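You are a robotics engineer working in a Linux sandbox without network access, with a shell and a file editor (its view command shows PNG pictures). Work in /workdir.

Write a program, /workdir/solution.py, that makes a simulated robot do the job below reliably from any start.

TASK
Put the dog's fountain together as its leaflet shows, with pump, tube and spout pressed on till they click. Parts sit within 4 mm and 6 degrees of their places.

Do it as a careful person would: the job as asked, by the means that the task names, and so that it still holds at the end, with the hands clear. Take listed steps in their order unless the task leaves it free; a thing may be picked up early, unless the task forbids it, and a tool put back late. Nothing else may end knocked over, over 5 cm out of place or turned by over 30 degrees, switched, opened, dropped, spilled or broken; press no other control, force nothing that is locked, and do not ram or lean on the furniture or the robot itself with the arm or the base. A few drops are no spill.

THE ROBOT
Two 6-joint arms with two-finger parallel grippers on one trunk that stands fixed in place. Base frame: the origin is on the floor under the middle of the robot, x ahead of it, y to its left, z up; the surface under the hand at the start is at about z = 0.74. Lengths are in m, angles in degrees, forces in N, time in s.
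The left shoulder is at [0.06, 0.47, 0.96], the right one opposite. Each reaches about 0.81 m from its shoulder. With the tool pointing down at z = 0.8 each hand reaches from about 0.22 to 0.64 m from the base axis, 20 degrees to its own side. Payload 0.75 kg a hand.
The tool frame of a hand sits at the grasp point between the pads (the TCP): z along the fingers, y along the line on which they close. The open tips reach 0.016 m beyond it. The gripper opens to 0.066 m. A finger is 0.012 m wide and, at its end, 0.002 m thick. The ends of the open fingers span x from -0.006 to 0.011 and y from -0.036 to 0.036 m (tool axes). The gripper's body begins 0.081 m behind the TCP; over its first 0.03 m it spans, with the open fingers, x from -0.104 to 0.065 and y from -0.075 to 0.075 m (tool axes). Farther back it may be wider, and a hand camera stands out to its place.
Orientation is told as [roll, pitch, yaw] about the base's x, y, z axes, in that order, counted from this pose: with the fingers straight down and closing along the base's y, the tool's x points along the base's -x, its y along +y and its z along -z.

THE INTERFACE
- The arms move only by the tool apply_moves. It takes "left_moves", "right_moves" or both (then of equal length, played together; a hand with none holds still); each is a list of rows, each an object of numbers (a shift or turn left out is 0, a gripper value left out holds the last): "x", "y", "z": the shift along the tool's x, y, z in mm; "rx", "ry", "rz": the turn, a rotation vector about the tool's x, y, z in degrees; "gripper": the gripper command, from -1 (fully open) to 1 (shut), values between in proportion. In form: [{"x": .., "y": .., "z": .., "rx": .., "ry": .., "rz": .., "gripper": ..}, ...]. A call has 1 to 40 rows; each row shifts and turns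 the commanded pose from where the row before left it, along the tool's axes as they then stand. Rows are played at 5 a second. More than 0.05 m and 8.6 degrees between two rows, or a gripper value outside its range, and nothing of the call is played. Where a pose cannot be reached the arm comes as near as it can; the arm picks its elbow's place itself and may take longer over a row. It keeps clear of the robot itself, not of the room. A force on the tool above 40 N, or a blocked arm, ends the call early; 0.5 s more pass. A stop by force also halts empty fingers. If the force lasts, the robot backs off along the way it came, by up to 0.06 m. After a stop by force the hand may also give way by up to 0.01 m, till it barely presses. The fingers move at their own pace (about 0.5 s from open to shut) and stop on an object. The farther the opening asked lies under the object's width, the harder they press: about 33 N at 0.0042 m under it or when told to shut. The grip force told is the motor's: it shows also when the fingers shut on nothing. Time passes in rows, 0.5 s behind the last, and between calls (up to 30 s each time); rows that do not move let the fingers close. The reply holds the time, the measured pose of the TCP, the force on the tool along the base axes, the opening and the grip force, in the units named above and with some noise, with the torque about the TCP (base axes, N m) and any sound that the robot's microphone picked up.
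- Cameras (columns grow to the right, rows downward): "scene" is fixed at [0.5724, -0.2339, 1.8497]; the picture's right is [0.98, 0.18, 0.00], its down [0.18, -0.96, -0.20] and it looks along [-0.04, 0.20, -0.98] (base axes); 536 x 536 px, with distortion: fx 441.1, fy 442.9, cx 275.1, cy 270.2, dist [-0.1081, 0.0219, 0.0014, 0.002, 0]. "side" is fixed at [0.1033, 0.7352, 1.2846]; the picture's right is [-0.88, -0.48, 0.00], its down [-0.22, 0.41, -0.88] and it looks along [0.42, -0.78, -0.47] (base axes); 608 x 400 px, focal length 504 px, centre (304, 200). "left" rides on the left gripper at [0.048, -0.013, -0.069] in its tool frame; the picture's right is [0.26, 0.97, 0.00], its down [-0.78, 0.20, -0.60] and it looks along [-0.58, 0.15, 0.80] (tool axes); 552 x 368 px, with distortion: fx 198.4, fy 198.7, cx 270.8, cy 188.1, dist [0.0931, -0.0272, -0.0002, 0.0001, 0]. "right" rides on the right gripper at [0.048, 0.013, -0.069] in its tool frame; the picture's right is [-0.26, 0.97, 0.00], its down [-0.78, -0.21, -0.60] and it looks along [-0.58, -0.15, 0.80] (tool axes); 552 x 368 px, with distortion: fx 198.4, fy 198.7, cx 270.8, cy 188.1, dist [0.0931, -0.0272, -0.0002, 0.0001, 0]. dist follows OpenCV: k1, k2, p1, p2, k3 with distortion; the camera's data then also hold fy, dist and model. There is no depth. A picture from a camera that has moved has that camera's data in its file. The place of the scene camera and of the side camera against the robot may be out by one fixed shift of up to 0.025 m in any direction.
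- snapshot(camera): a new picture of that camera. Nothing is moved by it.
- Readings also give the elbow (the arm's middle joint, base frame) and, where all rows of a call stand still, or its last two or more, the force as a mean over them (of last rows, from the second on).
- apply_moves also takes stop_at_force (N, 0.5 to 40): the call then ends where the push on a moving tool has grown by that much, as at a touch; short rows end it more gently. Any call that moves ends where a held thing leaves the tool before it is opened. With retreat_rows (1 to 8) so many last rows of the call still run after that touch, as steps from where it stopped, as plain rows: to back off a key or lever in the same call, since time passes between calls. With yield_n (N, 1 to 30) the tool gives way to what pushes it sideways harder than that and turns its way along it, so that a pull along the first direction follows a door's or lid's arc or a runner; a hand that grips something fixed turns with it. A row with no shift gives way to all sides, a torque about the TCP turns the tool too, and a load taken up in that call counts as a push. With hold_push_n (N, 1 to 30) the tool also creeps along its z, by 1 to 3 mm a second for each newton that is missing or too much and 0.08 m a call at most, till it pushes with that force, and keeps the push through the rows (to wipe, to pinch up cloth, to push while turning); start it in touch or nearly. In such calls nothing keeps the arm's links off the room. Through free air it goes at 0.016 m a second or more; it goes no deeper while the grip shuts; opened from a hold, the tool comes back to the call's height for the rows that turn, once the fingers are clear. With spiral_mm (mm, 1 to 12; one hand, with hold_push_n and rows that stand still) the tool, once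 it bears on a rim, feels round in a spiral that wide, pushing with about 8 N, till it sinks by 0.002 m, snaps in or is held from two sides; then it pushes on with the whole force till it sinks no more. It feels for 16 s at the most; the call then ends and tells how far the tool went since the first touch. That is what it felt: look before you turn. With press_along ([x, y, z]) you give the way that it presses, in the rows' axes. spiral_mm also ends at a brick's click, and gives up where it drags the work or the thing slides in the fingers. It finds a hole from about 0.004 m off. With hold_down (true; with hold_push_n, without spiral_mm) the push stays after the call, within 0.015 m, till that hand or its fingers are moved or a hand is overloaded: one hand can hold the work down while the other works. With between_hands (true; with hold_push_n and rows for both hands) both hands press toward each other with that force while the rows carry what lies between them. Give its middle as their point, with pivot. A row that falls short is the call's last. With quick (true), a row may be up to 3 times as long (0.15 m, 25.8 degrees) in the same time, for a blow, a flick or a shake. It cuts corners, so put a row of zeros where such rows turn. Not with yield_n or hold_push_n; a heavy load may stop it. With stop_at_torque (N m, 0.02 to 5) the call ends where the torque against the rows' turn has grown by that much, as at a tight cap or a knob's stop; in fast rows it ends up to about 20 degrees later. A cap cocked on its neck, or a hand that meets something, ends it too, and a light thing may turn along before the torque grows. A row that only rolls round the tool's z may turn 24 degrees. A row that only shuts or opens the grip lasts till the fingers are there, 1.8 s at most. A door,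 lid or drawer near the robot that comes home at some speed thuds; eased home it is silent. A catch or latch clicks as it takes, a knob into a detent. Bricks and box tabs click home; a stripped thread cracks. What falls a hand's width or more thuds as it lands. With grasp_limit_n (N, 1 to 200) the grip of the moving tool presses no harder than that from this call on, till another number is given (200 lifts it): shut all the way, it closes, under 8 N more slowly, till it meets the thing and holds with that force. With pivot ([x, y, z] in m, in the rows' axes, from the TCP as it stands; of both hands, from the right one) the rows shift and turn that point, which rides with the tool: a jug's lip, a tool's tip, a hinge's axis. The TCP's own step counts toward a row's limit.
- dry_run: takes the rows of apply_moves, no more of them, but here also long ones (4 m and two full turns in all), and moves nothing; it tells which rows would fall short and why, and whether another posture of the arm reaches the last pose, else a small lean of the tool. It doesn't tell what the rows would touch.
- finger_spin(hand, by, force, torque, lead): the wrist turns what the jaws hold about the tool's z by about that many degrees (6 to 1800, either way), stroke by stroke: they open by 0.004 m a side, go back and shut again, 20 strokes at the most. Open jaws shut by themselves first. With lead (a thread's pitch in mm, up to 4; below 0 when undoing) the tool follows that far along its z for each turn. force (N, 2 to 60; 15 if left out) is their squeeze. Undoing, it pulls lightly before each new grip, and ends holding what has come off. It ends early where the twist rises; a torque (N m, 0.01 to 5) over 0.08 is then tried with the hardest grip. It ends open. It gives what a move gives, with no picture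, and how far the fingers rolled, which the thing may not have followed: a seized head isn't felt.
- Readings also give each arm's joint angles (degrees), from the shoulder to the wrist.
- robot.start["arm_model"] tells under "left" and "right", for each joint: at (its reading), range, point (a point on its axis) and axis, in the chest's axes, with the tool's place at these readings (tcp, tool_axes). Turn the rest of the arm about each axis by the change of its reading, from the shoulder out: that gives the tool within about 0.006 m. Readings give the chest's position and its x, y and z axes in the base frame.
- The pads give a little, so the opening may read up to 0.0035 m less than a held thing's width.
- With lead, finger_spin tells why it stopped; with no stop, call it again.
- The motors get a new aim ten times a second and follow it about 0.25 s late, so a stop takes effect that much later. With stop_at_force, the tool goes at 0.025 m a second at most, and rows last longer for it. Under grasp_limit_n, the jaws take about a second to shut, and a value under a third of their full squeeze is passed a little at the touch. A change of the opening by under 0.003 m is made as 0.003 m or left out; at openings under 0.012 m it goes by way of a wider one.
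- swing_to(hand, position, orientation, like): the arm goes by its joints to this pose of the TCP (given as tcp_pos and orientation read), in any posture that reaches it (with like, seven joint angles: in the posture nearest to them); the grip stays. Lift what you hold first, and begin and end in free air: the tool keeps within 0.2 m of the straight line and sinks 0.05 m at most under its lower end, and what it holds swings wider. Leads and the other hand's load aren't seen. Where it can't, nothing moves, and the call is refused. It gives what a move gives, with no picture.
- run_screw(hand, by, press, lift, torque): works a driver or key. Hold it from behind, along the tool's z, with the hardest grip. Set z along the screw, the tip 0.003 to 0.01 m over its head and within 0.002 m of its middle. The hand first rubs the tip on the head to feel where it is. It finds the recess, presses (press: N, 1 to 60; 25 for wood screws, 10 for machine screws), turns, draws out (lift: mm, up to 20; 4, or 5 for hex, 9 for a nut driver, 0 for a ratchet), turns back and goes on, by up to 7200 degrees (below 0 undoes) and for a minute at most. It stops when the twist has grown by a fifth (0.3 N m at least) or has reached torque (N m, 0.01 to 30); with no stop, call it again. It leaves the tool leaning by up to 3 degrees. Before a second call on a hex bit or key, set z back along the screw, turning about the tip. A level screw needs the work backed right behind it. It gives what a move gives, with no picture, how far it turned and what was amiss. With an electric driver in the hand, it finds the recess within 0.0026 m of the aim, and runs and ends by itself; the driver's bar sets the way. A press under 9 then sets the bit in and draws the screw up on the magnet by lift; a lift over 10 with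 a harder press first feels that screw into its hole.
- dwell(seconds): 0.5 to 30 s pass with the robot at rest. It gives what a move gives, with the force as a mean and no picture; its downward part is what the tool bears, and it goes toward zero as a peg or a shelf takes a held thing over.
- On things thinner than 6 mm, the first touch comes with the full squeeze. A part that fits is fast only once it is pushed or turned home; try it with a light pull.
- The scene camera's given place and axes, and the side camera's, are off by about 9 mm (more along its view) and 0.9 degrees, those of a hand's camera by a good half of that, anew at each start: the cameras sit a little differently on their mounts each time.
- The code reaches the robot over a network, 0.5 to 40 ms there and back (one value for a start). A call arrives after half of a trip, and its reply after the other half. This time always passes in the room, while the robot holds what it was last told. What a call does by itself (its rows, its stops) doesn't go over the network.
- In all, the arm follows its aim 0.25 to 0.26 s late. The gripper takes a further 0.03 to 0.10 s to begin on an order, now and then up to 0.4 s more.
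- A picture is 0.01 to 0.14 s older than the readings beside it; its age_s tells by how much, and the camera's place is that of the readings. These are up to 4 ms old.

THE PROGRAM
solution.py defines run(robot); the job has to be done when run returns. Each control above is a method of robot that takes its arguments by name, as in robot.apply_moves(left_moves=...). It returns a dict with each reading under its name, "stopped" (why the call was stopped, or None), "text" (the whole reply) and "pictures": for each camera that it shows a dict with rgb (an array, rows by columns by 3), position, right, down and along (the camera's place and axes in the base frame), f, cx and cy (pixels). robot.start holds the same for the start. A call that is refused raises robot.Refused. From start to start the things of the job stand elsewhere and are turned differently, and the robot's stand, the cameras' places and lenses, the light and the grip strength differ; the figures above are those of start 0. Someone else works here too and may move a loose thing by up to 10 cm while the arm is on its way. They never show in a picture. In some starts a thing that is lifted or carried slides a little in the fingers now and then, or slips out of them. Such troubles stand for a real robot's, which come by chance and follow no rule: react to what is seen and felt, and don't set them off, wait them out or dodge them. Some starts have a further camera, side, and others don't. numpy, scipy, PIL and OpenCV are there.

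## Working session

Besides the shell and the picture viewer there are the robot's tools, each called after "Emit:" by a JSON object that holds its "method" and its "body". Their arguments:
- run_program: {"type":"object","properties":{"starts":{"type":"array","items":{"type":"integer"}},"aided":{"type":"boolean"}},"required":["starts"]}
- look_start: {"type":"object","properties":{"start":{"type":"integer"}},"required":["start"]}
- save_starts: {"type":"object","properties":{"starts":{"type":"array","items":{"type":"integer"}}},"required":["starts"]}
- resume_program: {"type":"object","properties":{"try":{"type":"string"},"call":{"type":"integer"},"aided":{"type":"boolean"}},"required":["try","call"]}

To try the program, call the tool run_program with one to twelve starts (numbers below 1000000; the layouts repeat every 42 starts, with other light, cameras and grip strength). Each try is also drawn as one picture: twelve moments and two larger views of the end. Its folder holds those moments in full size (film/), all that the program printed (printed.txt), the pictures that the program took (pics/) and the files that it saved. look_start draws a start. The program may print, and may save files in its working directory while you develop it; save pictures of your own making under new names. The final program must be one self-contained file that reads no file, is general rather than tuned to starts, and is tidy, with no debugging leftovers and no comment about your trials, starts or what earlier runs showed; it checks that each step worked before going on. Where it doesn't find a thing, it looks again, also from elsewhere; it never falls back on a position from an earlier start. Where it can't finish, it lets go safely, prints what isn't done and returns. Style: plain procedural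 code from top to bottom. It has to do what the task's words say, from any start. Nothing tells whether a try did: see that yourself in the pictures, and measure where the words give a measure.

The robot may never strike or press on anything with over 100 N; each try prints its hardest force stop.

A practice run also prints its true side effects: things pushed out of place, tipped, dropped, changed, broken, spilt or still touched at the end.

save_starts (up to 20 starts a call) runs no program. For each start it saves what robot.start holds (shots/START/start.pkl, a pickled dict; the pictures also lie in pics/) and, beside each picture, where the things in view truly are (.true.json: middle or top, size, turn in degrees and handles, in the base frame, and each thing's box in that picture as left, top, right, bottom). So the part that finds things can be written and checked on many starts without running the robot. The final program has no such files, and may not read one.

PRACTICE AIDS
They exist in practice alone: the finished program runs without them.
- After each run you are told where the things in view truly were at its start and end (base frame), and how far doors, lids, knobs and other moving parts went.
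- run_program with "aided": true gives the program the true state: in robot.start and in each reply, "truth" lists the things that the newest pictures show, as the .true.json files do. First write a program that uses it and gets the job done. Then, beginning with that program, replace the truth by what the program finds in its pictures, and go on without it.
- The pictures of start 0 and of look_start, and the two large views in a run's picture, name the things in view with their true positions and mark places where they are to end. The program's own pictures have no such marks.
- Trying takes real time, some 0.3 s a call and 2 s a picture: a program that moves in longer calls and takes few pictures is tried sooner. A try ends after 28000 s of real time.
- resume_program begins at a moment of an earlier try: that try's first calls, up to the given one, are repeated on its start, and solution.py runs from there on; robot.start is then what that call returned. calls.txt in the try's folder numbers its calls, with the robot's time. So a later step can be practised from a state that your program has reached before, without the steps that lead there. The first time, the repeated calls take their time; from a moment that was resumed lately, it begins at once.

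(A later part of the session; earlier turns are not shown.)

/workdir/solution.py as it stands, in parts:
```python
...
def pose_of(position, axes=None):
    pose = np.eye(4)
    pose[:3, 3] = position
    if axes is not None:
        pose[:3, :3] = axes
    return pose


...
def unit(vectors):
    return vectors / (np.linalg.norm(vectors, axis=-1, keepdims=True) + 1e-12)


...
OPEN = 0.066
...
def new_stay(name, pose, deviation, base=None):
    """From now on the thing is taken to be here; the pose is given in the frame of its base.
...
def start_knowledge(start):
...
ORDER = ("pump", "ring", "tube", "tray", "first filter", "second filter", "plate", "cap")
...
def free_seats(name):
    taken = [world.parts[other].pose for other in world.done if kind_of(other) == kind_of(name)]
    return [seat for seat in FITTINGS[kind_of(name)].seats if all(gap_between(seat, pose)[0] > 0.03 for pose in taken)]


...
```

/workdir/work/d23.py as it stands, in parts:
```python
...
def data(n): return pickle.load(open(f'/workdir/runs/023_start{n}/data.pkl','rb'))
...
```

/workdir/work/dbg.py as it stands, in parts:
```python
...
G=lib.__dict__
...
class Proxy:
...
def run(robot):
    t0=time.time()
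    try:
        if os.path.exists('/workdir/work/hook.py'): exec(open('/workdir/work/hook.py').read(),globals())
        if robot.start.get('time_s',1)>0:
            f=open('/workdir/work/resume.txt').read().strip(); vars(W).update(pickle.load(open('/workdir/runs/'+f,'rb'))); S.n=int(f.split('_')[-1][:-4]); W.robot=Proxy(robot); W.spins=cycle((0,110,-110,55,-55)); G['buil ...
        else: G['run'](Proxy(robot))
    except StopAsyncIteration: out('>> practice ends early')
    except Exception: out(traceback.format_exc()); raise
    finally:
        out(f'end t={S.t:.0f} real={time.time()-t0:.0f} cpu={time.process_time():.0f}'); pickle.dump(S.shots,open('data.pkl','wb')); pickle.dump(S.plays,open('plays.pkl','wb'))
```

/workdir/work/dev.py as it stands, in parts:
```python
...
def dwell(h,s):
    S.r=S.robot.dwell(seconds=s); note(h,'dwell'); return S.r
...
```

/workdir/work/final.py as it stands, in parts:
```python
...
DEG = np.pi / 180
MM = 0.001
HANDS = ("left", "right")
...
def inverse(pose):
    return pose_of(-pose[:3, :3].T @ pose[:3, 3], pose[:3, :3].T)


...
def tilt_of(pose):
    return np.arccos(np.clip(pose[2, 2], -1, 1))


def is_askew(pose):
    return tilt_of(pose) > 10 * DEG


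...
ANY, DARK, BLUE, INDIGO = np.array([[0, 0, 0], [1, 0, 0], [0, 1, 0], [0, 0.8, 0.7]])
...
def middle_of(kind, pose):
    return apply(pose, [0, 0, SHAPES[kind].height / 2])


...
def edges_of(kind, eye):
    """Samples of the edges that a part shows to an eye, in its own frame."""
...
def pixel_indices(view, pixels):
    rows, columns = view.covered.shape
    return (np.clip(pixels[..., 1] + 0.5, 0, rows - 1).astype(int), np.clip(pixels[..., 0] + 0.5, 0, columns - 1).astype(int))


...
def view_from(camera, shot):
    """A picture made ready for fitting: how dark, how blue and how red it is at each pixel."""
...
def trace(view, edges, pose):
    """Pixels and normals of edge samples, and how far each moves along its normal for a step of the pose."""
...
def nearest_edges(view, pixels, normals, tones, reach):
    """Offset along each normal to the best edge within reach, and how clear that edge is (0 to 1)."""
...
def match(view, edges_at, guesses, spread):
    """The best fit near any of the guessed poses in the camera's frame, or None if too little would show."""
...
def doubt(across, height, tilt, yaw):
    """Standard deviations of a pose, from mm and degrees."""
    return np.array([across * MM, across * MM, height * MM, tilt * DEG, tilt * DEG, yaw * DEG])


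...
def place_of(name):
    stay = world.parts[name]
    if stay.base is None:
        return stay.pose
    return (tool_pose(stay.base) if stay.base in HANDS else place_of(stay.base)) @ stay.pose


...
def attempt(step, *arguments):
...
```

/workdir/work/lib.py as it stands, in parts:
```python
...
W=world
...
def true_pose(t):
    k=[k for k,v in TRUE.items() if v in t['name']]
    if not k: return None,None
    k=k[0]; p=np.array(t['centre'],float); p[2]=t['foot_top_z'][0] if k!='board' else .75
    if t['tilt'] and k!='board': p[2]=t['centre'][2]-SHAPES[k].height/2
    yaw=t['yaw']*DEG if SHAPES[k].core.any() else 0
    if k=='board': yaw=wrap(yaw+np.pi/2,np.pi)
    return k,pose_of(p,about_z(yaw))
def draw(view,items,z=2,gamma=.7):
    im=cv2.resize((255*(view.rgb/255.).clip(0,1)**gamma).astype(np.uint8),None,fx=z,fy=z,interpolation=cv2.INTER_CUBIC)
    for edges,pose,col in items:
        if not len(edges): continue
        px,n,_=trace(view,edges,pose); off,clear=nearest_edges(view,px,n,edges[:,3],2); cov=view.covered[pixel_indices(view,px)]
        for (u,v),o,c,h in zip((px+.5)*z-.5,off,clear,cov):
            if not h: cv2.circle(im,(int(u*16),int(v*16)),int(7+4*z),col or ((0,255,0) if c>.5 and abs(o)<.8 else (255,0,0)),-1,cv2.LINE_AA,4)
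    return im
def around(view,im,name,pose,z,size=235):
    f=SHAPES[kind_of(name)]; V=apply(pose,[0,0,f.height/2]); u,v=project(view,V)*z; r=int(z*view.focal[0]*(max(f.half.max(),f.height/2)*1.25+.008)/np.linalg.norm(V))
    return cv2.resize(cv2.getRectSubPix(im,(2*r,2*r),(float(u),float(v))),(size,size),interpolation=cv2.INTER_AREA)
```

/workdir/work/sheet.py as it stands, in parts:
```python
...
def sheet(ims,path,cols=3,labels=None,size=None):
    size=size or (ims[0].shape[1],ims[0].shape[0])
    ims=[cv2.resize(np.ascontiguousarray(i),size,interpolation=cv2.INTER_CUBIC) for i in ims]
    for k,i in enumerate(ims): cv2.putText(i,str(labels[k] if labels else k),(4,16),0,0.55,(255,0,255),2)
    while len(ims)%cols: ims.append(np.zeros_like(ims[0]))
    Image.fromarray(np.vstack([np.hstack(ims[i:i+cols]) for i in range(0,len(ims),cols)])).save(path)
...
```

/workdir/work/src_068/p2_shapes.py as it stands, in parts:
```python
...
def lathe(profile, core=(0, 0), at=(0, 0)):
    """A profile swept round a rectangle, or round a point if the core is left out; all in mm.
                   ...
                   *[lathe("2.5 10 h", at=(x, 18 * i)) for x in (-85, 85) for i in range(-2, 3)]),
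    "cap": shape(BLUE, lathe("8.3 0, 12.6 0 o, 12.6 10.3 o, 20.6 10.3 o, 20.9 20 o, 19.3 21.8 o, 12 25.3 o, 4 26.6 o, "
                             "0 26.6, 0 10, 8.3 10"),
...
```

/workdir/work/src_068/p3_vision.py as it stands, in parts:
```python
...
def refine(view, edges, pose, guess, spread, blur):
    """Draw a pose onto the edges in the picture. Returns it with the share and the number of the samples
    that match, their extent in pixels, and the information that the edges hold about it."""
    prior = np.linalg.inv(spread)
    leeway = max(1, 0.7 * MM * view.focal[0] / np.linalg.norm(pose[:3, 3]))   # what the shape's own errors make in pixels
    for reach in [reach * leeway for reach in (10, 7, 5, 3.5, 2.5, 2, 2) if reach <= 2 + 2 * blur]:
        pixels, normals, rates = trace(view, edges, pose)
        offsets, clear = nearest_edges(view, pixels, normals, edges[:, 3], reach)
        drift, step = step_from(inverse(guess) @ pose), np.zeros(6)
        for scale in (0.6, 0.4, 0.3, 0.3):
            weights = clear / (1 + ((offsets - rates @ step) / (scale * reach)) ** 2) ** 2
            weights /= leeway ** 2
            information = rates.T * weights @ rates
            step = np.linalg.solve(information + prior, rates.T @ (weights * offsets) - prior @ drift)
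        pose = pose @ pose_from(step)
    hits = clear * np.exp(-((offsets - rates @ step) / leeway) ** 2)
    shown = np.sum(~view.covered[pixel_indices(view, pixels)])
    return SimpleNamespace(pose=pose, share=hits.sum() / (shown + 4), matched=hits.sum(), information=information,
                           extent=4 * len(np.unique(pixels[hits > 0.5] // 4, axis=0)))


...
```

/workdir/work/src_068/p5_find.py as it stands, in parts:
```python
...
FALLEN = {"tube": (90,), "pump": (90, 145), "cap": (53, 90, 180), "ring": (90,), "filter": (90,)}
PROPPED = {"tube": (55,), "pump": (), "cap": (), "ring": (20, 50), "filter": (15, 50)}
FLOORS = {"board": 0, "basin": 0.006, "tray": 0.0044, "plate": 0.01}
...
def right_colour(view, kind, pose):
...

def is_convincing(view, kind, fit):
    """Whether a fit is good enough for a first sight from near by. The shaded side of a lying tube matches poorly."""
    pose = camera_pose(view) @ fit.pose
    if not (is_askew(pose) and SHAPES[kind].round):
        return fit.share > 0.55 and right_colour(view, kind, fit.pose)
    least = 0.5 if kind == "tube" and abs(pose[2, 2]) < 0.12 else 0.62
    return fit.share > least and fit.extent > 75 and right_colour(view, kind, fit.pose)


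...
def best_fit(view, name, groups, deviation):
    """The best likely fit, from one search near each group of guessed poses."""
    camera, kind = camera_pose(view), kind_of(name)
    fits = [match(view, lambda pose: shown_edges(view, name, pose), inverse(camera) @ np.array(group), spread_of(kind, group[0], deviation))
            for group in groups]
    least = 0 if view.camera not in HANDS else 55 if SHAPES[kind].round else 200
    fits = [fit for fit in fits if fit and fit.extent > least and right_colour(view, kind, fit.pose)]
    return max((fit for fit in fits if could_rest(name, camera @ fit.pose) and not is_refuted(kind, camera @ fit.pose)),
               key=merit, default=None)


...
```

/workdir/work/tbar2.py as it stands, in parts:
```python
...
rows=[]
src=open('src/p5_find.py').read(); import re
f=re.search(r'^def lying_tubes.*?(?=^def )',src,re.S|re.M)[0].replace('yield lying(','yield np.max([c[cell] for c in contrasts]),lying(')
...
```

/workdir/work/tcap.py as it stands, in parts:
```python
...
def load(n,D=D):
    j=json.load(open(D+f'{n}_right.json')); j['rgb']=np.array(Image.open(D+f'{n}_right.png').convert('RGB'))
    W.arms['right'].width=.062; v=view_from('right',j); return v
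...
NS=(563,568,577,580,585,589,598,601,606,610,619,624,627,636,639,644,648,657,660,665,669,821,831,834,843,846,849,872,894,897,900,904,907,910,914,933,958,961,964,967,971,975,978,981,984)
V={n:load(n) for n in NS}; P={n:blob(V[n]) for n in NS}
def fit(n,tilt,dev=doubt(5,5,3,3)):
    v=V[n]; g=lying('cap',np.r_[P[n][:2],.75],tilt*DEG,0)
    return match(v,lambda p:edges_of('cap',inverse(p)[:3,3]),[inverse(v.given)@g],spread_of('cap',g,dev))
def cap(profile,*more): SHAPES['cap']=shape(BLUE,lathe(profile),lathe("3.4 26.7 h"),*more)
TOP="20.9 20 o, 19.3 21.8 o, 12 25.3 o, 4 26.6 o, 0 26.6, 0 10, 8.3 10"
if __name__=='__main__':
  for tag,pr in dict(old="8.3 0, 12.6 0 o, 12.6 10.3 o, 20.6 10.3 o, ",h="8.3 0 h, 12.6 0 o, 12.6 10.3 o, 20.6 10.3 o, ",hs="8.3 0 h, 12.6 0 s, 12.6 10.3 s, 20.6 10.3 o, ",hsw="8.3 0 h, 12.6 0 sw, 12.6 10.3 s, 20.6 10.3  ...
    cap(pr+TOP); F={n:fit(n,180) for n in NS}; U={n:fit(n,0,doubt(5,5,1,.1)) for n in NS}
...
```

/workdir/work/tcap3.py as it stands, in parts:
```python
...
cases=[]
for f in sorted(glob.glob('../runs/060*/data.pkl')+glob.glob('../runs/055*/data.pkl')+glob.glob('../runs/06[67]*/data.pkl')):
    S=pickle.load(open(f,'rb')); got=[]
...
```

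View /workdir/work/a.png

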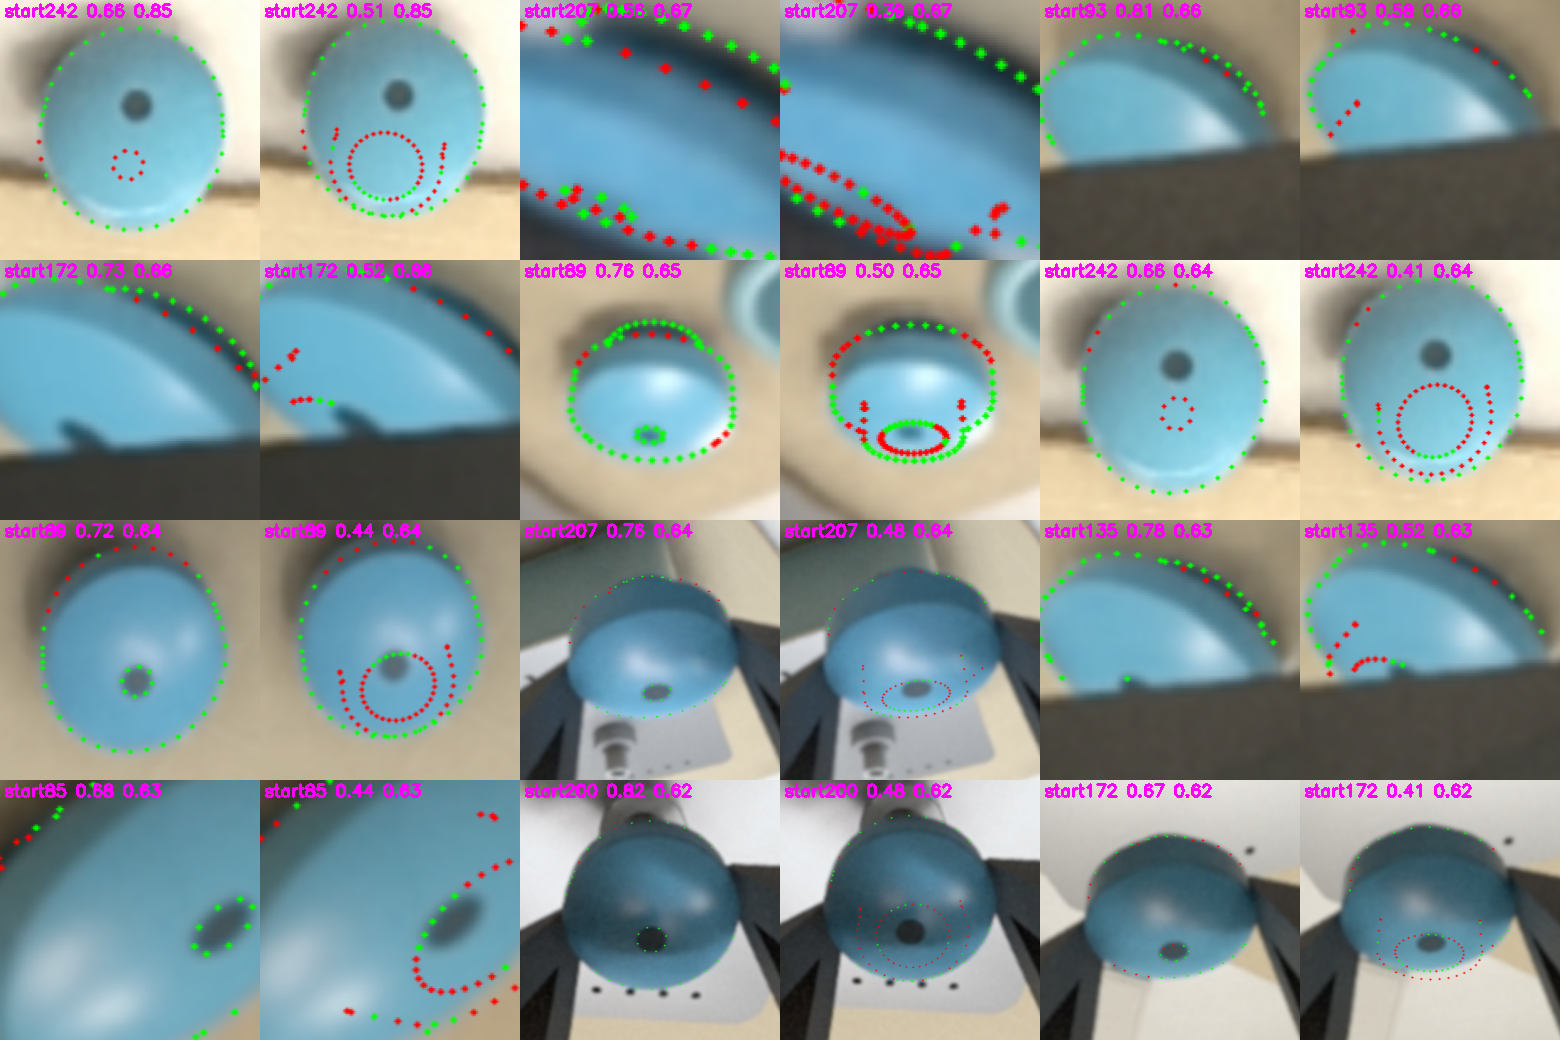

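```bash
cd /workdir/work; cat > tcap4.py <<'E'
from tcap import *
cap("8.3 0 h, 12.6 0 s, 12.6 10.3 s, 20.6 10.3 o, "+TOP)
E=lambda p:edges_of('cap',inverse(p)[:3,3])
def hole(v,f):
    e=E(f.pose); e=e[(e[:,3]==DARK).all(1)]
    if not len(e): return -1,0
    px,n,_=trace(v,e,f.pose); off,clear=nearest_edges(v,px,n,e[:,3],2)
    lee=max(1,.7*MM*v.focal[0]/np.linalg.norm(f.pose[:3,3]))
    return np.mean(clear*np.exp(-(off/lee)**2)),np.mean(~v.covered[pixel_indices(v,px)])
rows=[]; ims=[]
for f in sorted(glob.glob('../runs/060*/data.pkl')+glob.glob('../runs/055*/data.pkl')+glob.glob('../runs/06[67]*/data.pkl')):
    S=pickle.load(open(f,'rb'))
    for i,s in enumerate(S):
        if s['cam'] in HANDS and 'mount' in s:
            for name,pose,sh,m,su,ed in s['fits']:
                if name=='cap' and su<25 and m>15 and sh>.55 and ('cap' in s['tag']):
                    h=s['cam']; W.arms[h].width=s['w'][h]; W.arms[h].mount=s['mount']; v=view_from(h,s['pic'])
                    F=match(v,E,[pose],np.diag(doubt(1,1,1,.1)**2)); hs,vis=hole(v,F)
                    rows.append((hs,vis,F.share,np.linalg.norm(pose[:3,3]),f.split('/')[2],i))
                    ims.append(around(v,draw(v,[(E(F.pose),F.pose,None)],4),'cap',F.pose,4,260))
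    del S
print(len(rows),np.percentile([r[0] for r in rows],[0,5,10,25,50])*100)
o=np.argsort([r[0] for r in rows])[:18]
sheet([ims[k] for k in o],'a.png',6,[f'{rows[k][4][9:]} h{rows[k][0]:.2f} v{rows[k][1]:.1f} {rows[k][2]:.2f} d{rows[k][3]:.2f}' for k in o])
print('upright model on upside-down',np.sort([hole(V[n],fit(n,0,doubt(5,5,1,.1)))[0] for n in NS[:-1]])*100)
print('upside-down model',np.sort([hole(V[n],fit(n,180))[0] for n in NS[:-1]])*100)
E
time python3 tcap4.py
```

```text
153 [ 0.  83.9 89.9 94.  96.9]
upright model on upside-down [ 0.   0.   0.   0.   0.   0.   0.   0.   0.   0.   0.   0.   0.   0.   0.   0.   0.   0.   0.   0.   0.1  0.1  0.1  0.2  0.2  0.2  0.6  0.6  0.8  1.1  2.2  3.8  4.1  4.2  5.8  6.4 10.  10.  10.4
 12.5 14.1 19.5 20.8 23.2]
upside-down model [55.6 59.5 62.  62.8 65.5 67.  69.9 75.2 80.  80.6 81.5 83.1 83.4 84.1 84.8 85.4 86.1 86.5 87.3 87.4 87.9 87.9 88.1 88.5 89.2 89.2 89.9 90.7 91.3 91.3 91.6 92.  92.2 92.4 92.6 92.9 93.6 94.4 95.5
 95.6 95.7 96.2 96.6 99. ]
real	0m17.831s
user	0m19.484s
sys	0m1.920s
```

View /workdir/work/a.png

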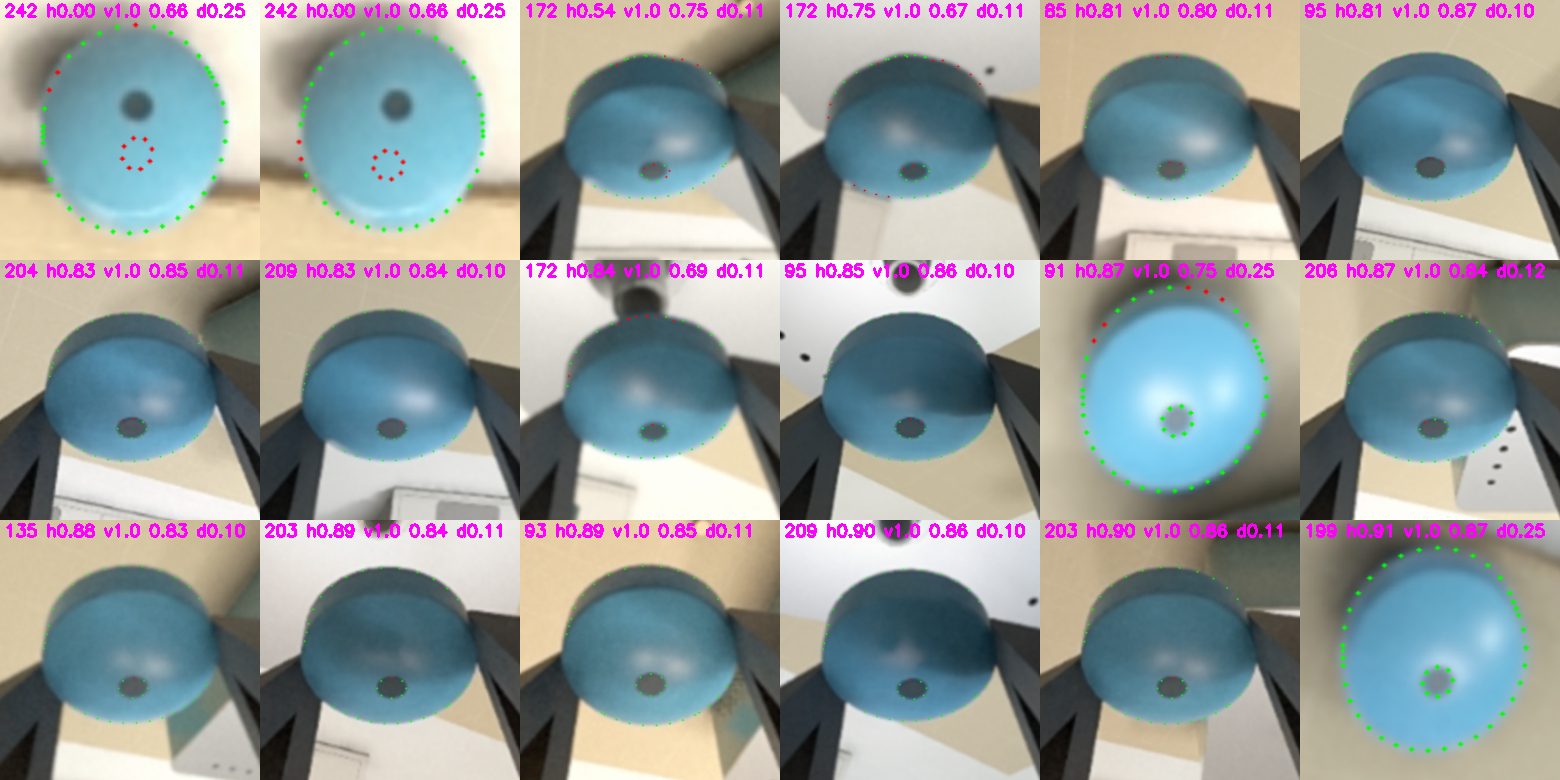

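```bash
cd /workdir/work; python3 - <<'E'
def sub(f,a,b):
    s=open('src/'+f).read(); assert s.count(a)==1,(f,a,s.count(a)); open('src/'+f,'w').write(s.replace(a,b))
sub('p2_shapes.py','''lathe("8.3 0, 12.6 0 o, 12.6 10.3 o, 20.6 10.3 o,''','''lathe("8.3 0 h, 12.6 0 s, 12.6 10.3 s, 20.6 10.3 o,''')
sub('p3_vision.py','''Returns it with the share and the number of the samples
    that match, their extent in pixels, and the information that the edges hold about it."""''',
'''Returns it with the share and the number of the samples that match,
    that share at the dark edges, their extent in pixels, and the information that the edges hold about it."""''')
sub('p3_vision.py','''matched=hits.sum(), information=information,
''','''matched=hits.sum(), information=information,
                           dark_share=np.average(np.r_[hits, 0], weights=np.r_[edges[:, 3, 0], 0.1]),
''')
sub('p5_find.py','''def is_convincing(view, kind, fit):''','''def looks_right(view, kind, fit):
    """Whether a fit has the part's colour. End on, the cap's outline is alike at many tilts, so its hole has to match too."""
    end_on = kind == "cap" and view.camera in HANDS and abs(unit(fit.pose[:3, 3]) @ fit.pose[:3, 2]) > 0.45
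    return right_colour(view, kind, fit.pose) and (not end_on or fit.dark_share > 0.4)


def is_convincing(view, kind, fit):''')
sub('p5_find.py','return fit.share > 0.55 and right_colour(view, kind, fit.pose)','return fit.share > 0.55 and looks_right(view, kind, fit)')
sub('p5_find.py','fit.extent > 75 and right_colour(view, kind, fit.pose)','fit.extent > 75 and looks_right(view, kind, fit)')
sub('p5_find.py','fit.extent > least and right_colour(view, kind, fit.pose)]','fit.extent > least and looks_right(view, kind, fit)]')
sub('p5_find.py','"pump": (), "cap": (),','"pump": (), "cap": (25, 70),')
s=open('dbg.py').read()
if 'custom' not in s:
    s=s.replace("        if robot.start.get('time_s',1)>0:","        if 'custom' in globals(): custom(robot)\n        elif robot.start.get('time_s',1)>0:"); open('dbg.py','w').write(s)
E
cat > hook_capdown.py <<'E'
# practice only: go on from a moment at which all but the cap is fitted
def custom(robot):
    W.robot=R=Proxy(robot)
    st=dict(R.dwell(seconds=.5)); st['pictures']={h:R.snapshot(camera=h)['pictures'][h] for h in HANDS}
    start_knowledge(st); T=R.snapshot(camera='scene')['truth']
    for t in T:
        k,p=true_pose(t)
        if k=='basin': new_stay('basin',p,doubt(5,.3,.2,3))
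        if k=='board': new_stay('board',p,doubt(5,.3,.2,3))
    for n in ORDER[:-1]:
        new_stay(n,free_seats(n)[0],doubt(1,1,.5,1),'basin'); W.done.append(n)
    for h in HANDS: G['set_jaws'](h,OPEN); G['park'](h)
    for h in HANDS:
        for spin,lean in ((0,15),(70,0),(-45,30)): G['look_at'](h,'plate',spin,lean,fingers=True)
    new_stay('peg',pose_of([.9,0,.7]),doubt(1,1,1,1))
    G['build']()
E
cp hook_capdown.py hook.py; cp stub.py ../solution.py; grep -n "snapshot" ../runs/068_start284/calls.txt | sed -n '95,135p' | tr '\n' ';'; tail -3 ../runs/068_start284/calls.txt
```

```text
583:583 708.5 s snapshot;589:589 718.0 s snapshot;592:592 721.2 s snapshot;595:595 725.7 s snapshot;600:600 732.9 s snapshot;604:604 736.3 s snapshot;610:610 745.8 s snapshot;613:613 749.0 s snapshot;616:616 753.6 s snapshot;621:621 760.4 s snapshot;625:625 763.7 s snapshot;635:635 774.4 s snapshot;638:638 780.8 s snapshot;641:641 783.6 s snapshot;655:655 796.0 s snapshot;669:669 808.3 s snapshot;689:689 826.5 s snapshot;702:702 837.8 s snapshot;713:713 847.7 s snapshot;724:724 857.2 s snapshot;736:736 867.8 s snapshot;747:747 877.3 s snapshot;760:760 888.8 s snapshot;765:765 898.0 s snapshot;774:774 906.7 s snapshot;779:779 913.6 s snapshot;784:784 920.0 s snapshot;787:787 922.5 s snapshot;793:793 930.1 s snapshot;796:796 933.7 s snapshot;799:799 937.9 s snapshot;802:802 942.6 s snapshot;805:805 960.9 s snapshot;808:808 985.2 s snapshot;811:811 1013.4 s snapshot;814:814 1030.0 s snapshot;817:817 1044.9 s snapshot;820:820 1061.5 s snapshot;823:823 1079.1 s snapshot;827:827 1105.5 s snapshot;830:830 1123.1 s snapshot;978 1879.1 s apply_moves
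979 1879.8 s apply_moves
980 1883.1 s apply_moves
```

```bash
cd /workdir/runs/068_start284; python3 - <<'E'
import os
P=sorted((f for f in os.listdir('pics') if f.endswith('png') and not f.startswith('000')),key=lambda f:int(f.split('_')[0]))
C=[l.split()[0] for l in open('calls.txt') if 'snapshot' in l]
print(len(P),len(C))
print([(p,c) for p,c in zip(P[::-1],C[::-1]) if 520<int(p.split('_')[0])<570 or 815<int(p.split('_')[0])<845])
E
```

```text
181 181
[('843_right.png', '796'), ('840_scene.png', '793'), ('834_right.png', '787'), ('831_right.png', '784'), ('826_scene.png', '779'), ('821_right.png', '774'), ('568_right.png', '524'), ('563_right.png', '519'), ('560_scene.png', '516'), ('551_right.png', '508'), ('541_right.png', '498'), ('537_right.png', '494'), ('532_right.png', '489'), ('529_scene.png', '486'), ('523_right.png', '480')]
```

Emit:
{"method": "resume_program", "body": {"try": "068_start284", "call": 516, "aided": true}}

```text
start 284: the program crashed; ended at 628 s after 1 calls; force stops 0; side effects: none; picture: runs/069_start284/film.png
truly, at the start (base frame, m): fountain basin middle [0.628, -0.115, 0.787], turned 79.0 degrees; foam ring middle [0.356, -0.226, 0.761], turned -85.0 degrees; filter tray middle [0.593, 0.222, 0.762], turned -131.0 degrees; carbon filter middle [0.409, 0.218, 0.757], turned -178.0 degrees; carbon filter middle [0.381, 0.073, 0.757], turned -150.0 degrees; drinking plate middle [0.563, -0.425, 0.762], turned -55.0 degrees; water pump middle [0.453, 0.018, 0.77], turned -89.0 degrees; riser tube middle [0.413, -0.207, 0.788], turned -90.0 degrees; spout cap middle [0.329, -0.364, 0.758], turned 153.0 degrees; beige work board middle [0.513, -0.123, 0.749], turned -90.0 degrees
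truly, at the end (base frame, m): fountain basin middle [0.431, -0.019, 0.787], turned 44.0 degrees; foam ring middle [0.431, -0.018, 0.772], turned -135.0 degrees; filter tray middle [0.432, -0.021, 0.808], turned -137.0 degrees; carbon filter middle [0.474, 0.017, 0.807], turned 136.0 degrees; carbon filter middle [0.392, -0.06, 0.807], turned 153.0 degrees; drinking plate middle [0.431, -0.021, 0.83], turned 44.0 degrees; water pump middle [0.431, -0.019, 0.776], turned -103.0 degrees; riser tube middle [0.431, -0.019, 0.824], turned -122.0 degrees; spout cap middle [0.352, -0.405, 0.763], turned -78.0 degrees; folded blue shorts middle [0.462, 0.645, 0.764], turned -89.0 degrees; folded grey shorts middle [0.454, 0.642, 0.748], turned -91.0 degrees
Traceback (most recent call last):
  File "/workdir/work/dbg.py", line 116, in run
    if 'custom' in globals(): custom(robot)
                              ~~~~~~^^^^^^^
  File "<string>", line 4, in custom
  File "/workdir/work/dbg.py", line 21, in g
    if h+'_wrist_force' in o: W.arms[h].force=np.array(o.get(h+'_mean force',o[h+'_wrist_force']))
                              ^^^^^^
AttributeError: 'types.SimpleNamespace' object has no attribute 'arms'
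```

```bash
cd /workdir/work; python3 - <<'E'
s=open('hook_capdown.py').read()
s=s.replace("st=dict(R.dwell(seconds=.5)); st['pictures']={h:R.snapshot(camera=h)","st=dict(robot.dwell(seconds=.5)); st['pictures']={h:robot.snapshot(camera=h)")
open('hook_capdown.py','w').write(s)
E
cp hook_capdown.py hook.py
```

```text
(no output)
```

Emit:
{"method": "resume_program", "body": {"try": "068_start284", "call": 516, "aided": true}}

```text
start 284: the program ran to its end; ended at 927 s after 180 calls; force stops 0; side effects: none; picture: runs/070_start284/film.png
truly, at the start (base frame, m): fountain basin middle [0.628, -0.115, 0.787], turned 79.0 degrees; foam ring middle [0.356, -0.226, 0.761], turned -85.0 degrees; filter tray middle [0.593, 0.222, 0.762], turned -131.0 degrees; carbon filter middle [0.409, 0.218, 0.757], turned -178.0 degrees; carbon filter middle [0.381, 0.073, 0.757], turned -150.0 degrees; drinking plate middle [0.563, -0.425, 0.762], turned -55.0 degrees; water pump middle [0.453, 0.018, 0.77], turned -89.0 degrees; riser tube middle [0.413, -0.207, 0.788], turned -90.0 degrees; spout cap middle [0.329, -0.364, 0.758], turned 153.0 degrees; beige work board middle [0.513, -0.123, 0.749], turned -90.0 degrees
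truly, at the end (base frame, m): fountain basin middle [0.431, -0.019, 0.787], turned 44.0 degrees; filter tray middle [0.432, -0.021, 0.808], turned -137.0 degrees; carbon filter middle [0.474, 0.017, 0.807], turned 136.0 degrees; drinking plate middle [0.431, -0.021, 0.83], turned 44.0 degrees; riser tube middle [0.431, -0.019, 0.824], turned -122.0 degrees; spout cap middle [0.431, -0.019, 0.864], turned 28.0 degrees; folded blue shorts middle [0.462, 0.645, 0.764], turned -89.0 degrees; folded grey shorts middle [0.454, 0.642, 0.748], turned -91.0 degrees
The fountain is put together.
```

```bash
cd /workdir/work; cut -c1-220 ../runs/070_start284/log.txt
```

```text
   7 look #1 l ok  plat:0.90/199/1[ 0.  -0.1 -0.1] tu | off[-0.3 -0.1 68. ] t0.1 T[-1.4 -1.4] z68 t0 y0
  10 look #2 l ok  plat:0.91/156/6[ 0.2  0.1 -0.4] tu | off[-0.4 -0.2 68. ] t0.0 T[-1.4 -1.4] z68 t0 y0
  13 look #3 l ok  plat:0.84/185/1[-0.1 -0.2 -0.2] tu | off[-0.4 -0.3 68. ] t0.2 T[-1.4 -1.4] z68 t0 y0
  18 look #4 r ok  plat:0.91/167/2[ 0.1  0.  -0.1] tu | off[-0.4 -0.4 67.9] t0.1 T[-1.4 -1.4] z68 t0 y0
  21 look #5 r ok  plat:0.90/207/5[-0.1  0.2 -0.8] tu | off[-0.5 -0.3 67.9] t0.1 T[-1.4 -1.4] z68 t0 y0
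  24 look #6 r ok  plat:0.91/211/1[ 0.4 -0.  -0.5] tu | off[-0.5 -0.3 68. ] t0.1 T[-1.4 -1.4] z68 t0 y0
  24 advance cap t=667 cpu=2
  27   find cap scene 0.75 [ 356.6 -408.4  750. ] t0 T[ 352. -405.  763.] t180
  30   look #8 r MISSING  cap:0.64/32/1[-8.6  4.3 -3.1] T[ 352. -405.  763.] t180
  33   look #9 r MISSING  pl cap:0.63/31/1[-9.5  3.5 -3.1] T[ 352. -405.  763.] t180
  33   find cap scene NONE
  33   sweep cap
  36     find cap right 0.68 [ 350.1 -403.9  767. ] t179 T[ 352. -405.  763.] t180
  39   look #11 r ok  pl ba cap:0.81/86/16[-0.6 -0.6  5.9] T[ 352. -405.  763.] t180
  39   pick_up right cap lean -170 at [ 349.1 -403.7  768.9]
  44     look #12 r ok  cap:0.75/75/10[-0.8  0.   1.7] T[ 352. -405.  763.] t180
  47     look #13 r ok  cap:0.78/75/2[-0.7 -0.1  0.9] T[ 352. -405.  763.] t180
  57     look #14 r ok  cap:0.72/57/1[-0.3 -0.   0.2] | in[ 0.1 -0.4 10.8] t177.7 T[ 354. -403.  913.] t180
  57   pick_up w=40.1
  57   set_down right cap [ 401.7 -456.   778.9]
  61     look #15 r ok  cap:0.75/60/0[-0.1 -0.1  0.1] | in[ 0.1 -0.  11.3] t145.6 T[ 396. -455.  801.] t143
  66     sink [ 1.  -0.2 -2.7] F[-2.6  0.8  4.1]
  71     look #16 r ok  cap:0.89/98/12[-0.1 -0.2 -1.7] T[ 384. -456.  763.] t180
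  71 advance cap t=768 cpu=70
  75   pick_up right cap lean -125 at [ 383.9 -455.6  777. ]
  80     look #18 r ok  cap:0.79/76/6[-0.9  1.6 -0.9] pl T[ 384. -456.  763.] t180
  82     settle True [ 0.8 -0.6  3.9] yaw -0.0 ang 0.5
  84     look #19 r ok  cap:0.68/65/1[-0.3  0.6  0.3] pl T[ 384. -456.  763.] t180
  84     settle True [ 0.8 -0.6  3.9] yaw 0.1 ang 0.4
  98     look #20 r ok  cap:0.57/36/0[ 0.2 -0.5  0. ] pl tu | in[-5.1  1.9 12.3] t178.1 T[ 387. -458.  910.] t179
  98   pick_up w=40.3
  98   set_down right cap [ 400.4 -515.2  767.2]
 102     look #21 r ok  cap:0.70/35/0[ 0.2 -0.1  0.6] | in[-5.1  1.9 12.3] t74.6 T[ 396. -505.  804.] t75
 106     sink [-1.2  0.6 -2.5] F[-7.3  2.5  5.7]
 111     look #22 r MISSING  T[ 405. -524.  763.] t0
 111 advance cap t=835 cpu=89
 118   look #24 r MISSING  T[ 405. -524.  763.] t0
 121   look #25 r MISSING  cap:0.57/34/9[ 10.3 -21.5  -5.1] T[ 405. -524.  763.] t0
 124   look #26 r MISSING  pl T[ 405. -524.  763.] t0
 128   look #27 r MISSING  cap:0.53/35/13[  7.7 -15.7  -8.3] T[ 405. -524.  763.] t0
 131   look #28 r MISSING  cap:0.51/33/11[ 12.1 -20.8  -7. ] T[ 405. -524.  763.] t0
 131   find cap scene 0.91 [ 411.8 -528.4  750. ] t0 T[ 405. -524.  763.] t0
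 134   look #29 r ok  cap:0.86/43/1[ 0.7 -0.1 -1.5] T[ 405. -524.  763.] t0
 134   pick_up right cap lean 10 at [ 403.8 -523.8  750. ]
 139     look #30 r ok  cap:0.88/44/2[ 0.8 -0.1 -1.9] T[ 405. -524.  763.] t0
 143     look #31 r ok  cap:0.86/45/2[ 0.9 -0.4 -1.7] T[ 405. -524.  763.] t0
 157     look #32 r ok  cap:0.84/32/1[ 0.9 -0.4 -1.2] | in[-0.7  0.2 20. ] t0.2 T[ 407. -522.  905.] t0
 157   pick_up w=39.7
 157   insert right cap d=0.585
 160     look #33 r ok  plat:0.78/71/0[ 0.1  0.  -0.1] cap:0.83/31/3[ 1.1  1.1 -1.8] tu | in[-0.7  0.2 20. ] t0.3 T[0.6 3.5] z161 t1 | off[-0.7 -0.5 66.6] t0.2 T[-1.4 -1.4] z68 t0 y0
 163     look #34 r ok  pl cap:0.87/33/2[ 0.9  0.8 -1.5] | in[-0.8  0.2 20.1] t0.3 T[0. 0.] z119 t1
 165     settle True [0.2 0.  0.6] yaw -0.2 ang 0.5 T[ 1.4 -1.4] z118 t0
 169     sink [ 0.1  0.3 -0.8] F[-10.  -11.4   3.2]
 171       ** heard: snap
 171     press_home True [-0.1 -0.2 -2.1] F[ 4.4  6.1 14.1] cmd 12
 177 >> The fountain is put together.
 177 end t=926 real=463 cpu=93
```

View /workdir/runs/070_start284/film.png

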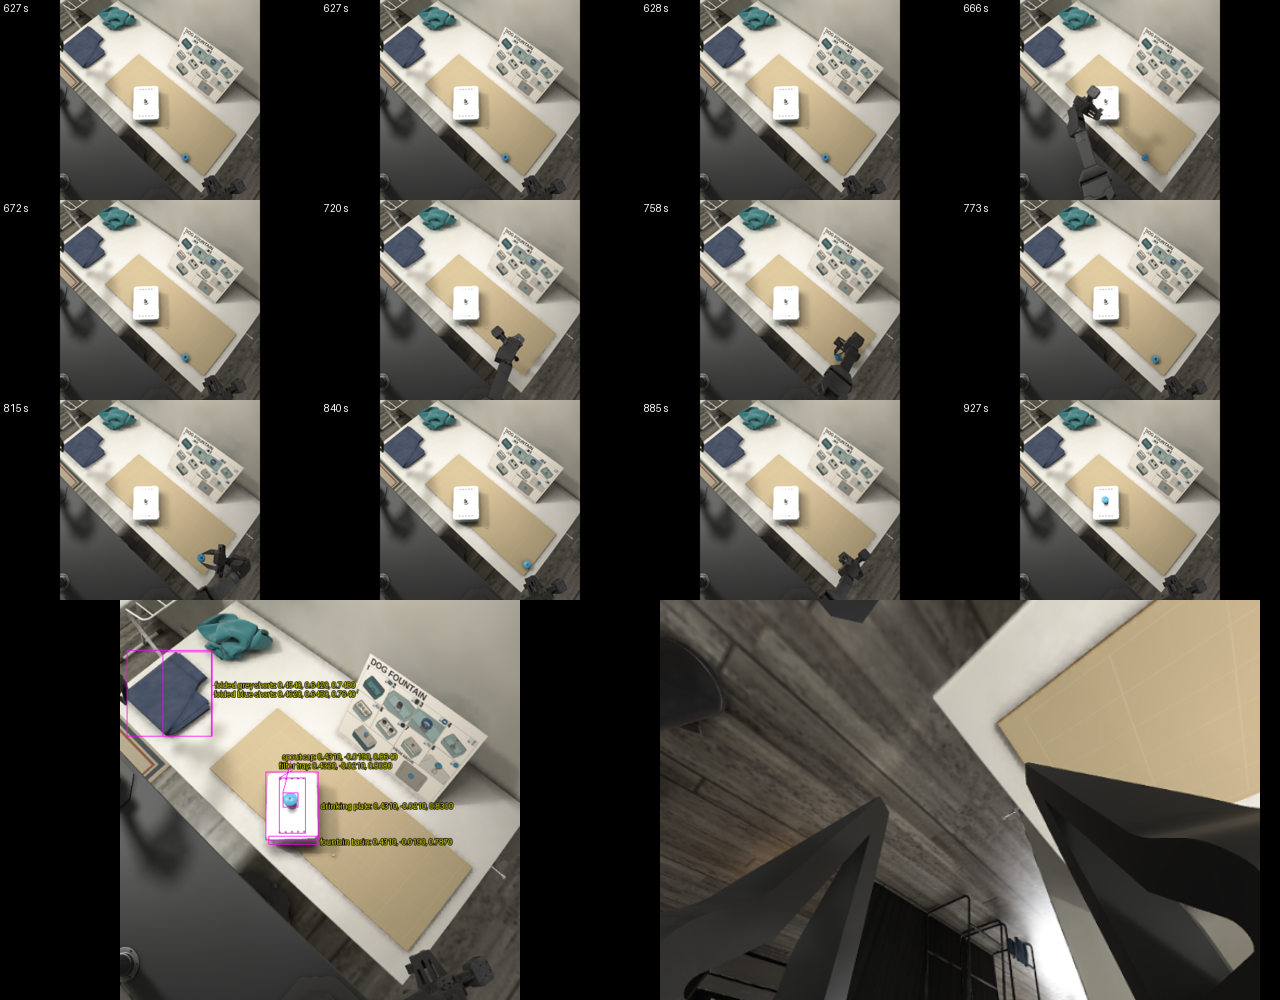

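```bash
cd /workdir/work; cat > hook_captip.py <<'E'
# practice only: the survey, then only the righting of the cap
def b2():
    G['get_bearings']()
    for k in range(5):
        out('>> cap tilt',round(tilt_of(place_of('cap'))/DEG),mm(middle_of('cap',place_of('cap'))),tr('cap'))
        if not is_askew(place_of('cap')): break
        attempt(G['fetch'],'cap'); attempt(G['regroup']); attempt(G['survey'])
G['build']=b2
E
cp hook_captip.py hook.py
```

```text
(no output)
```

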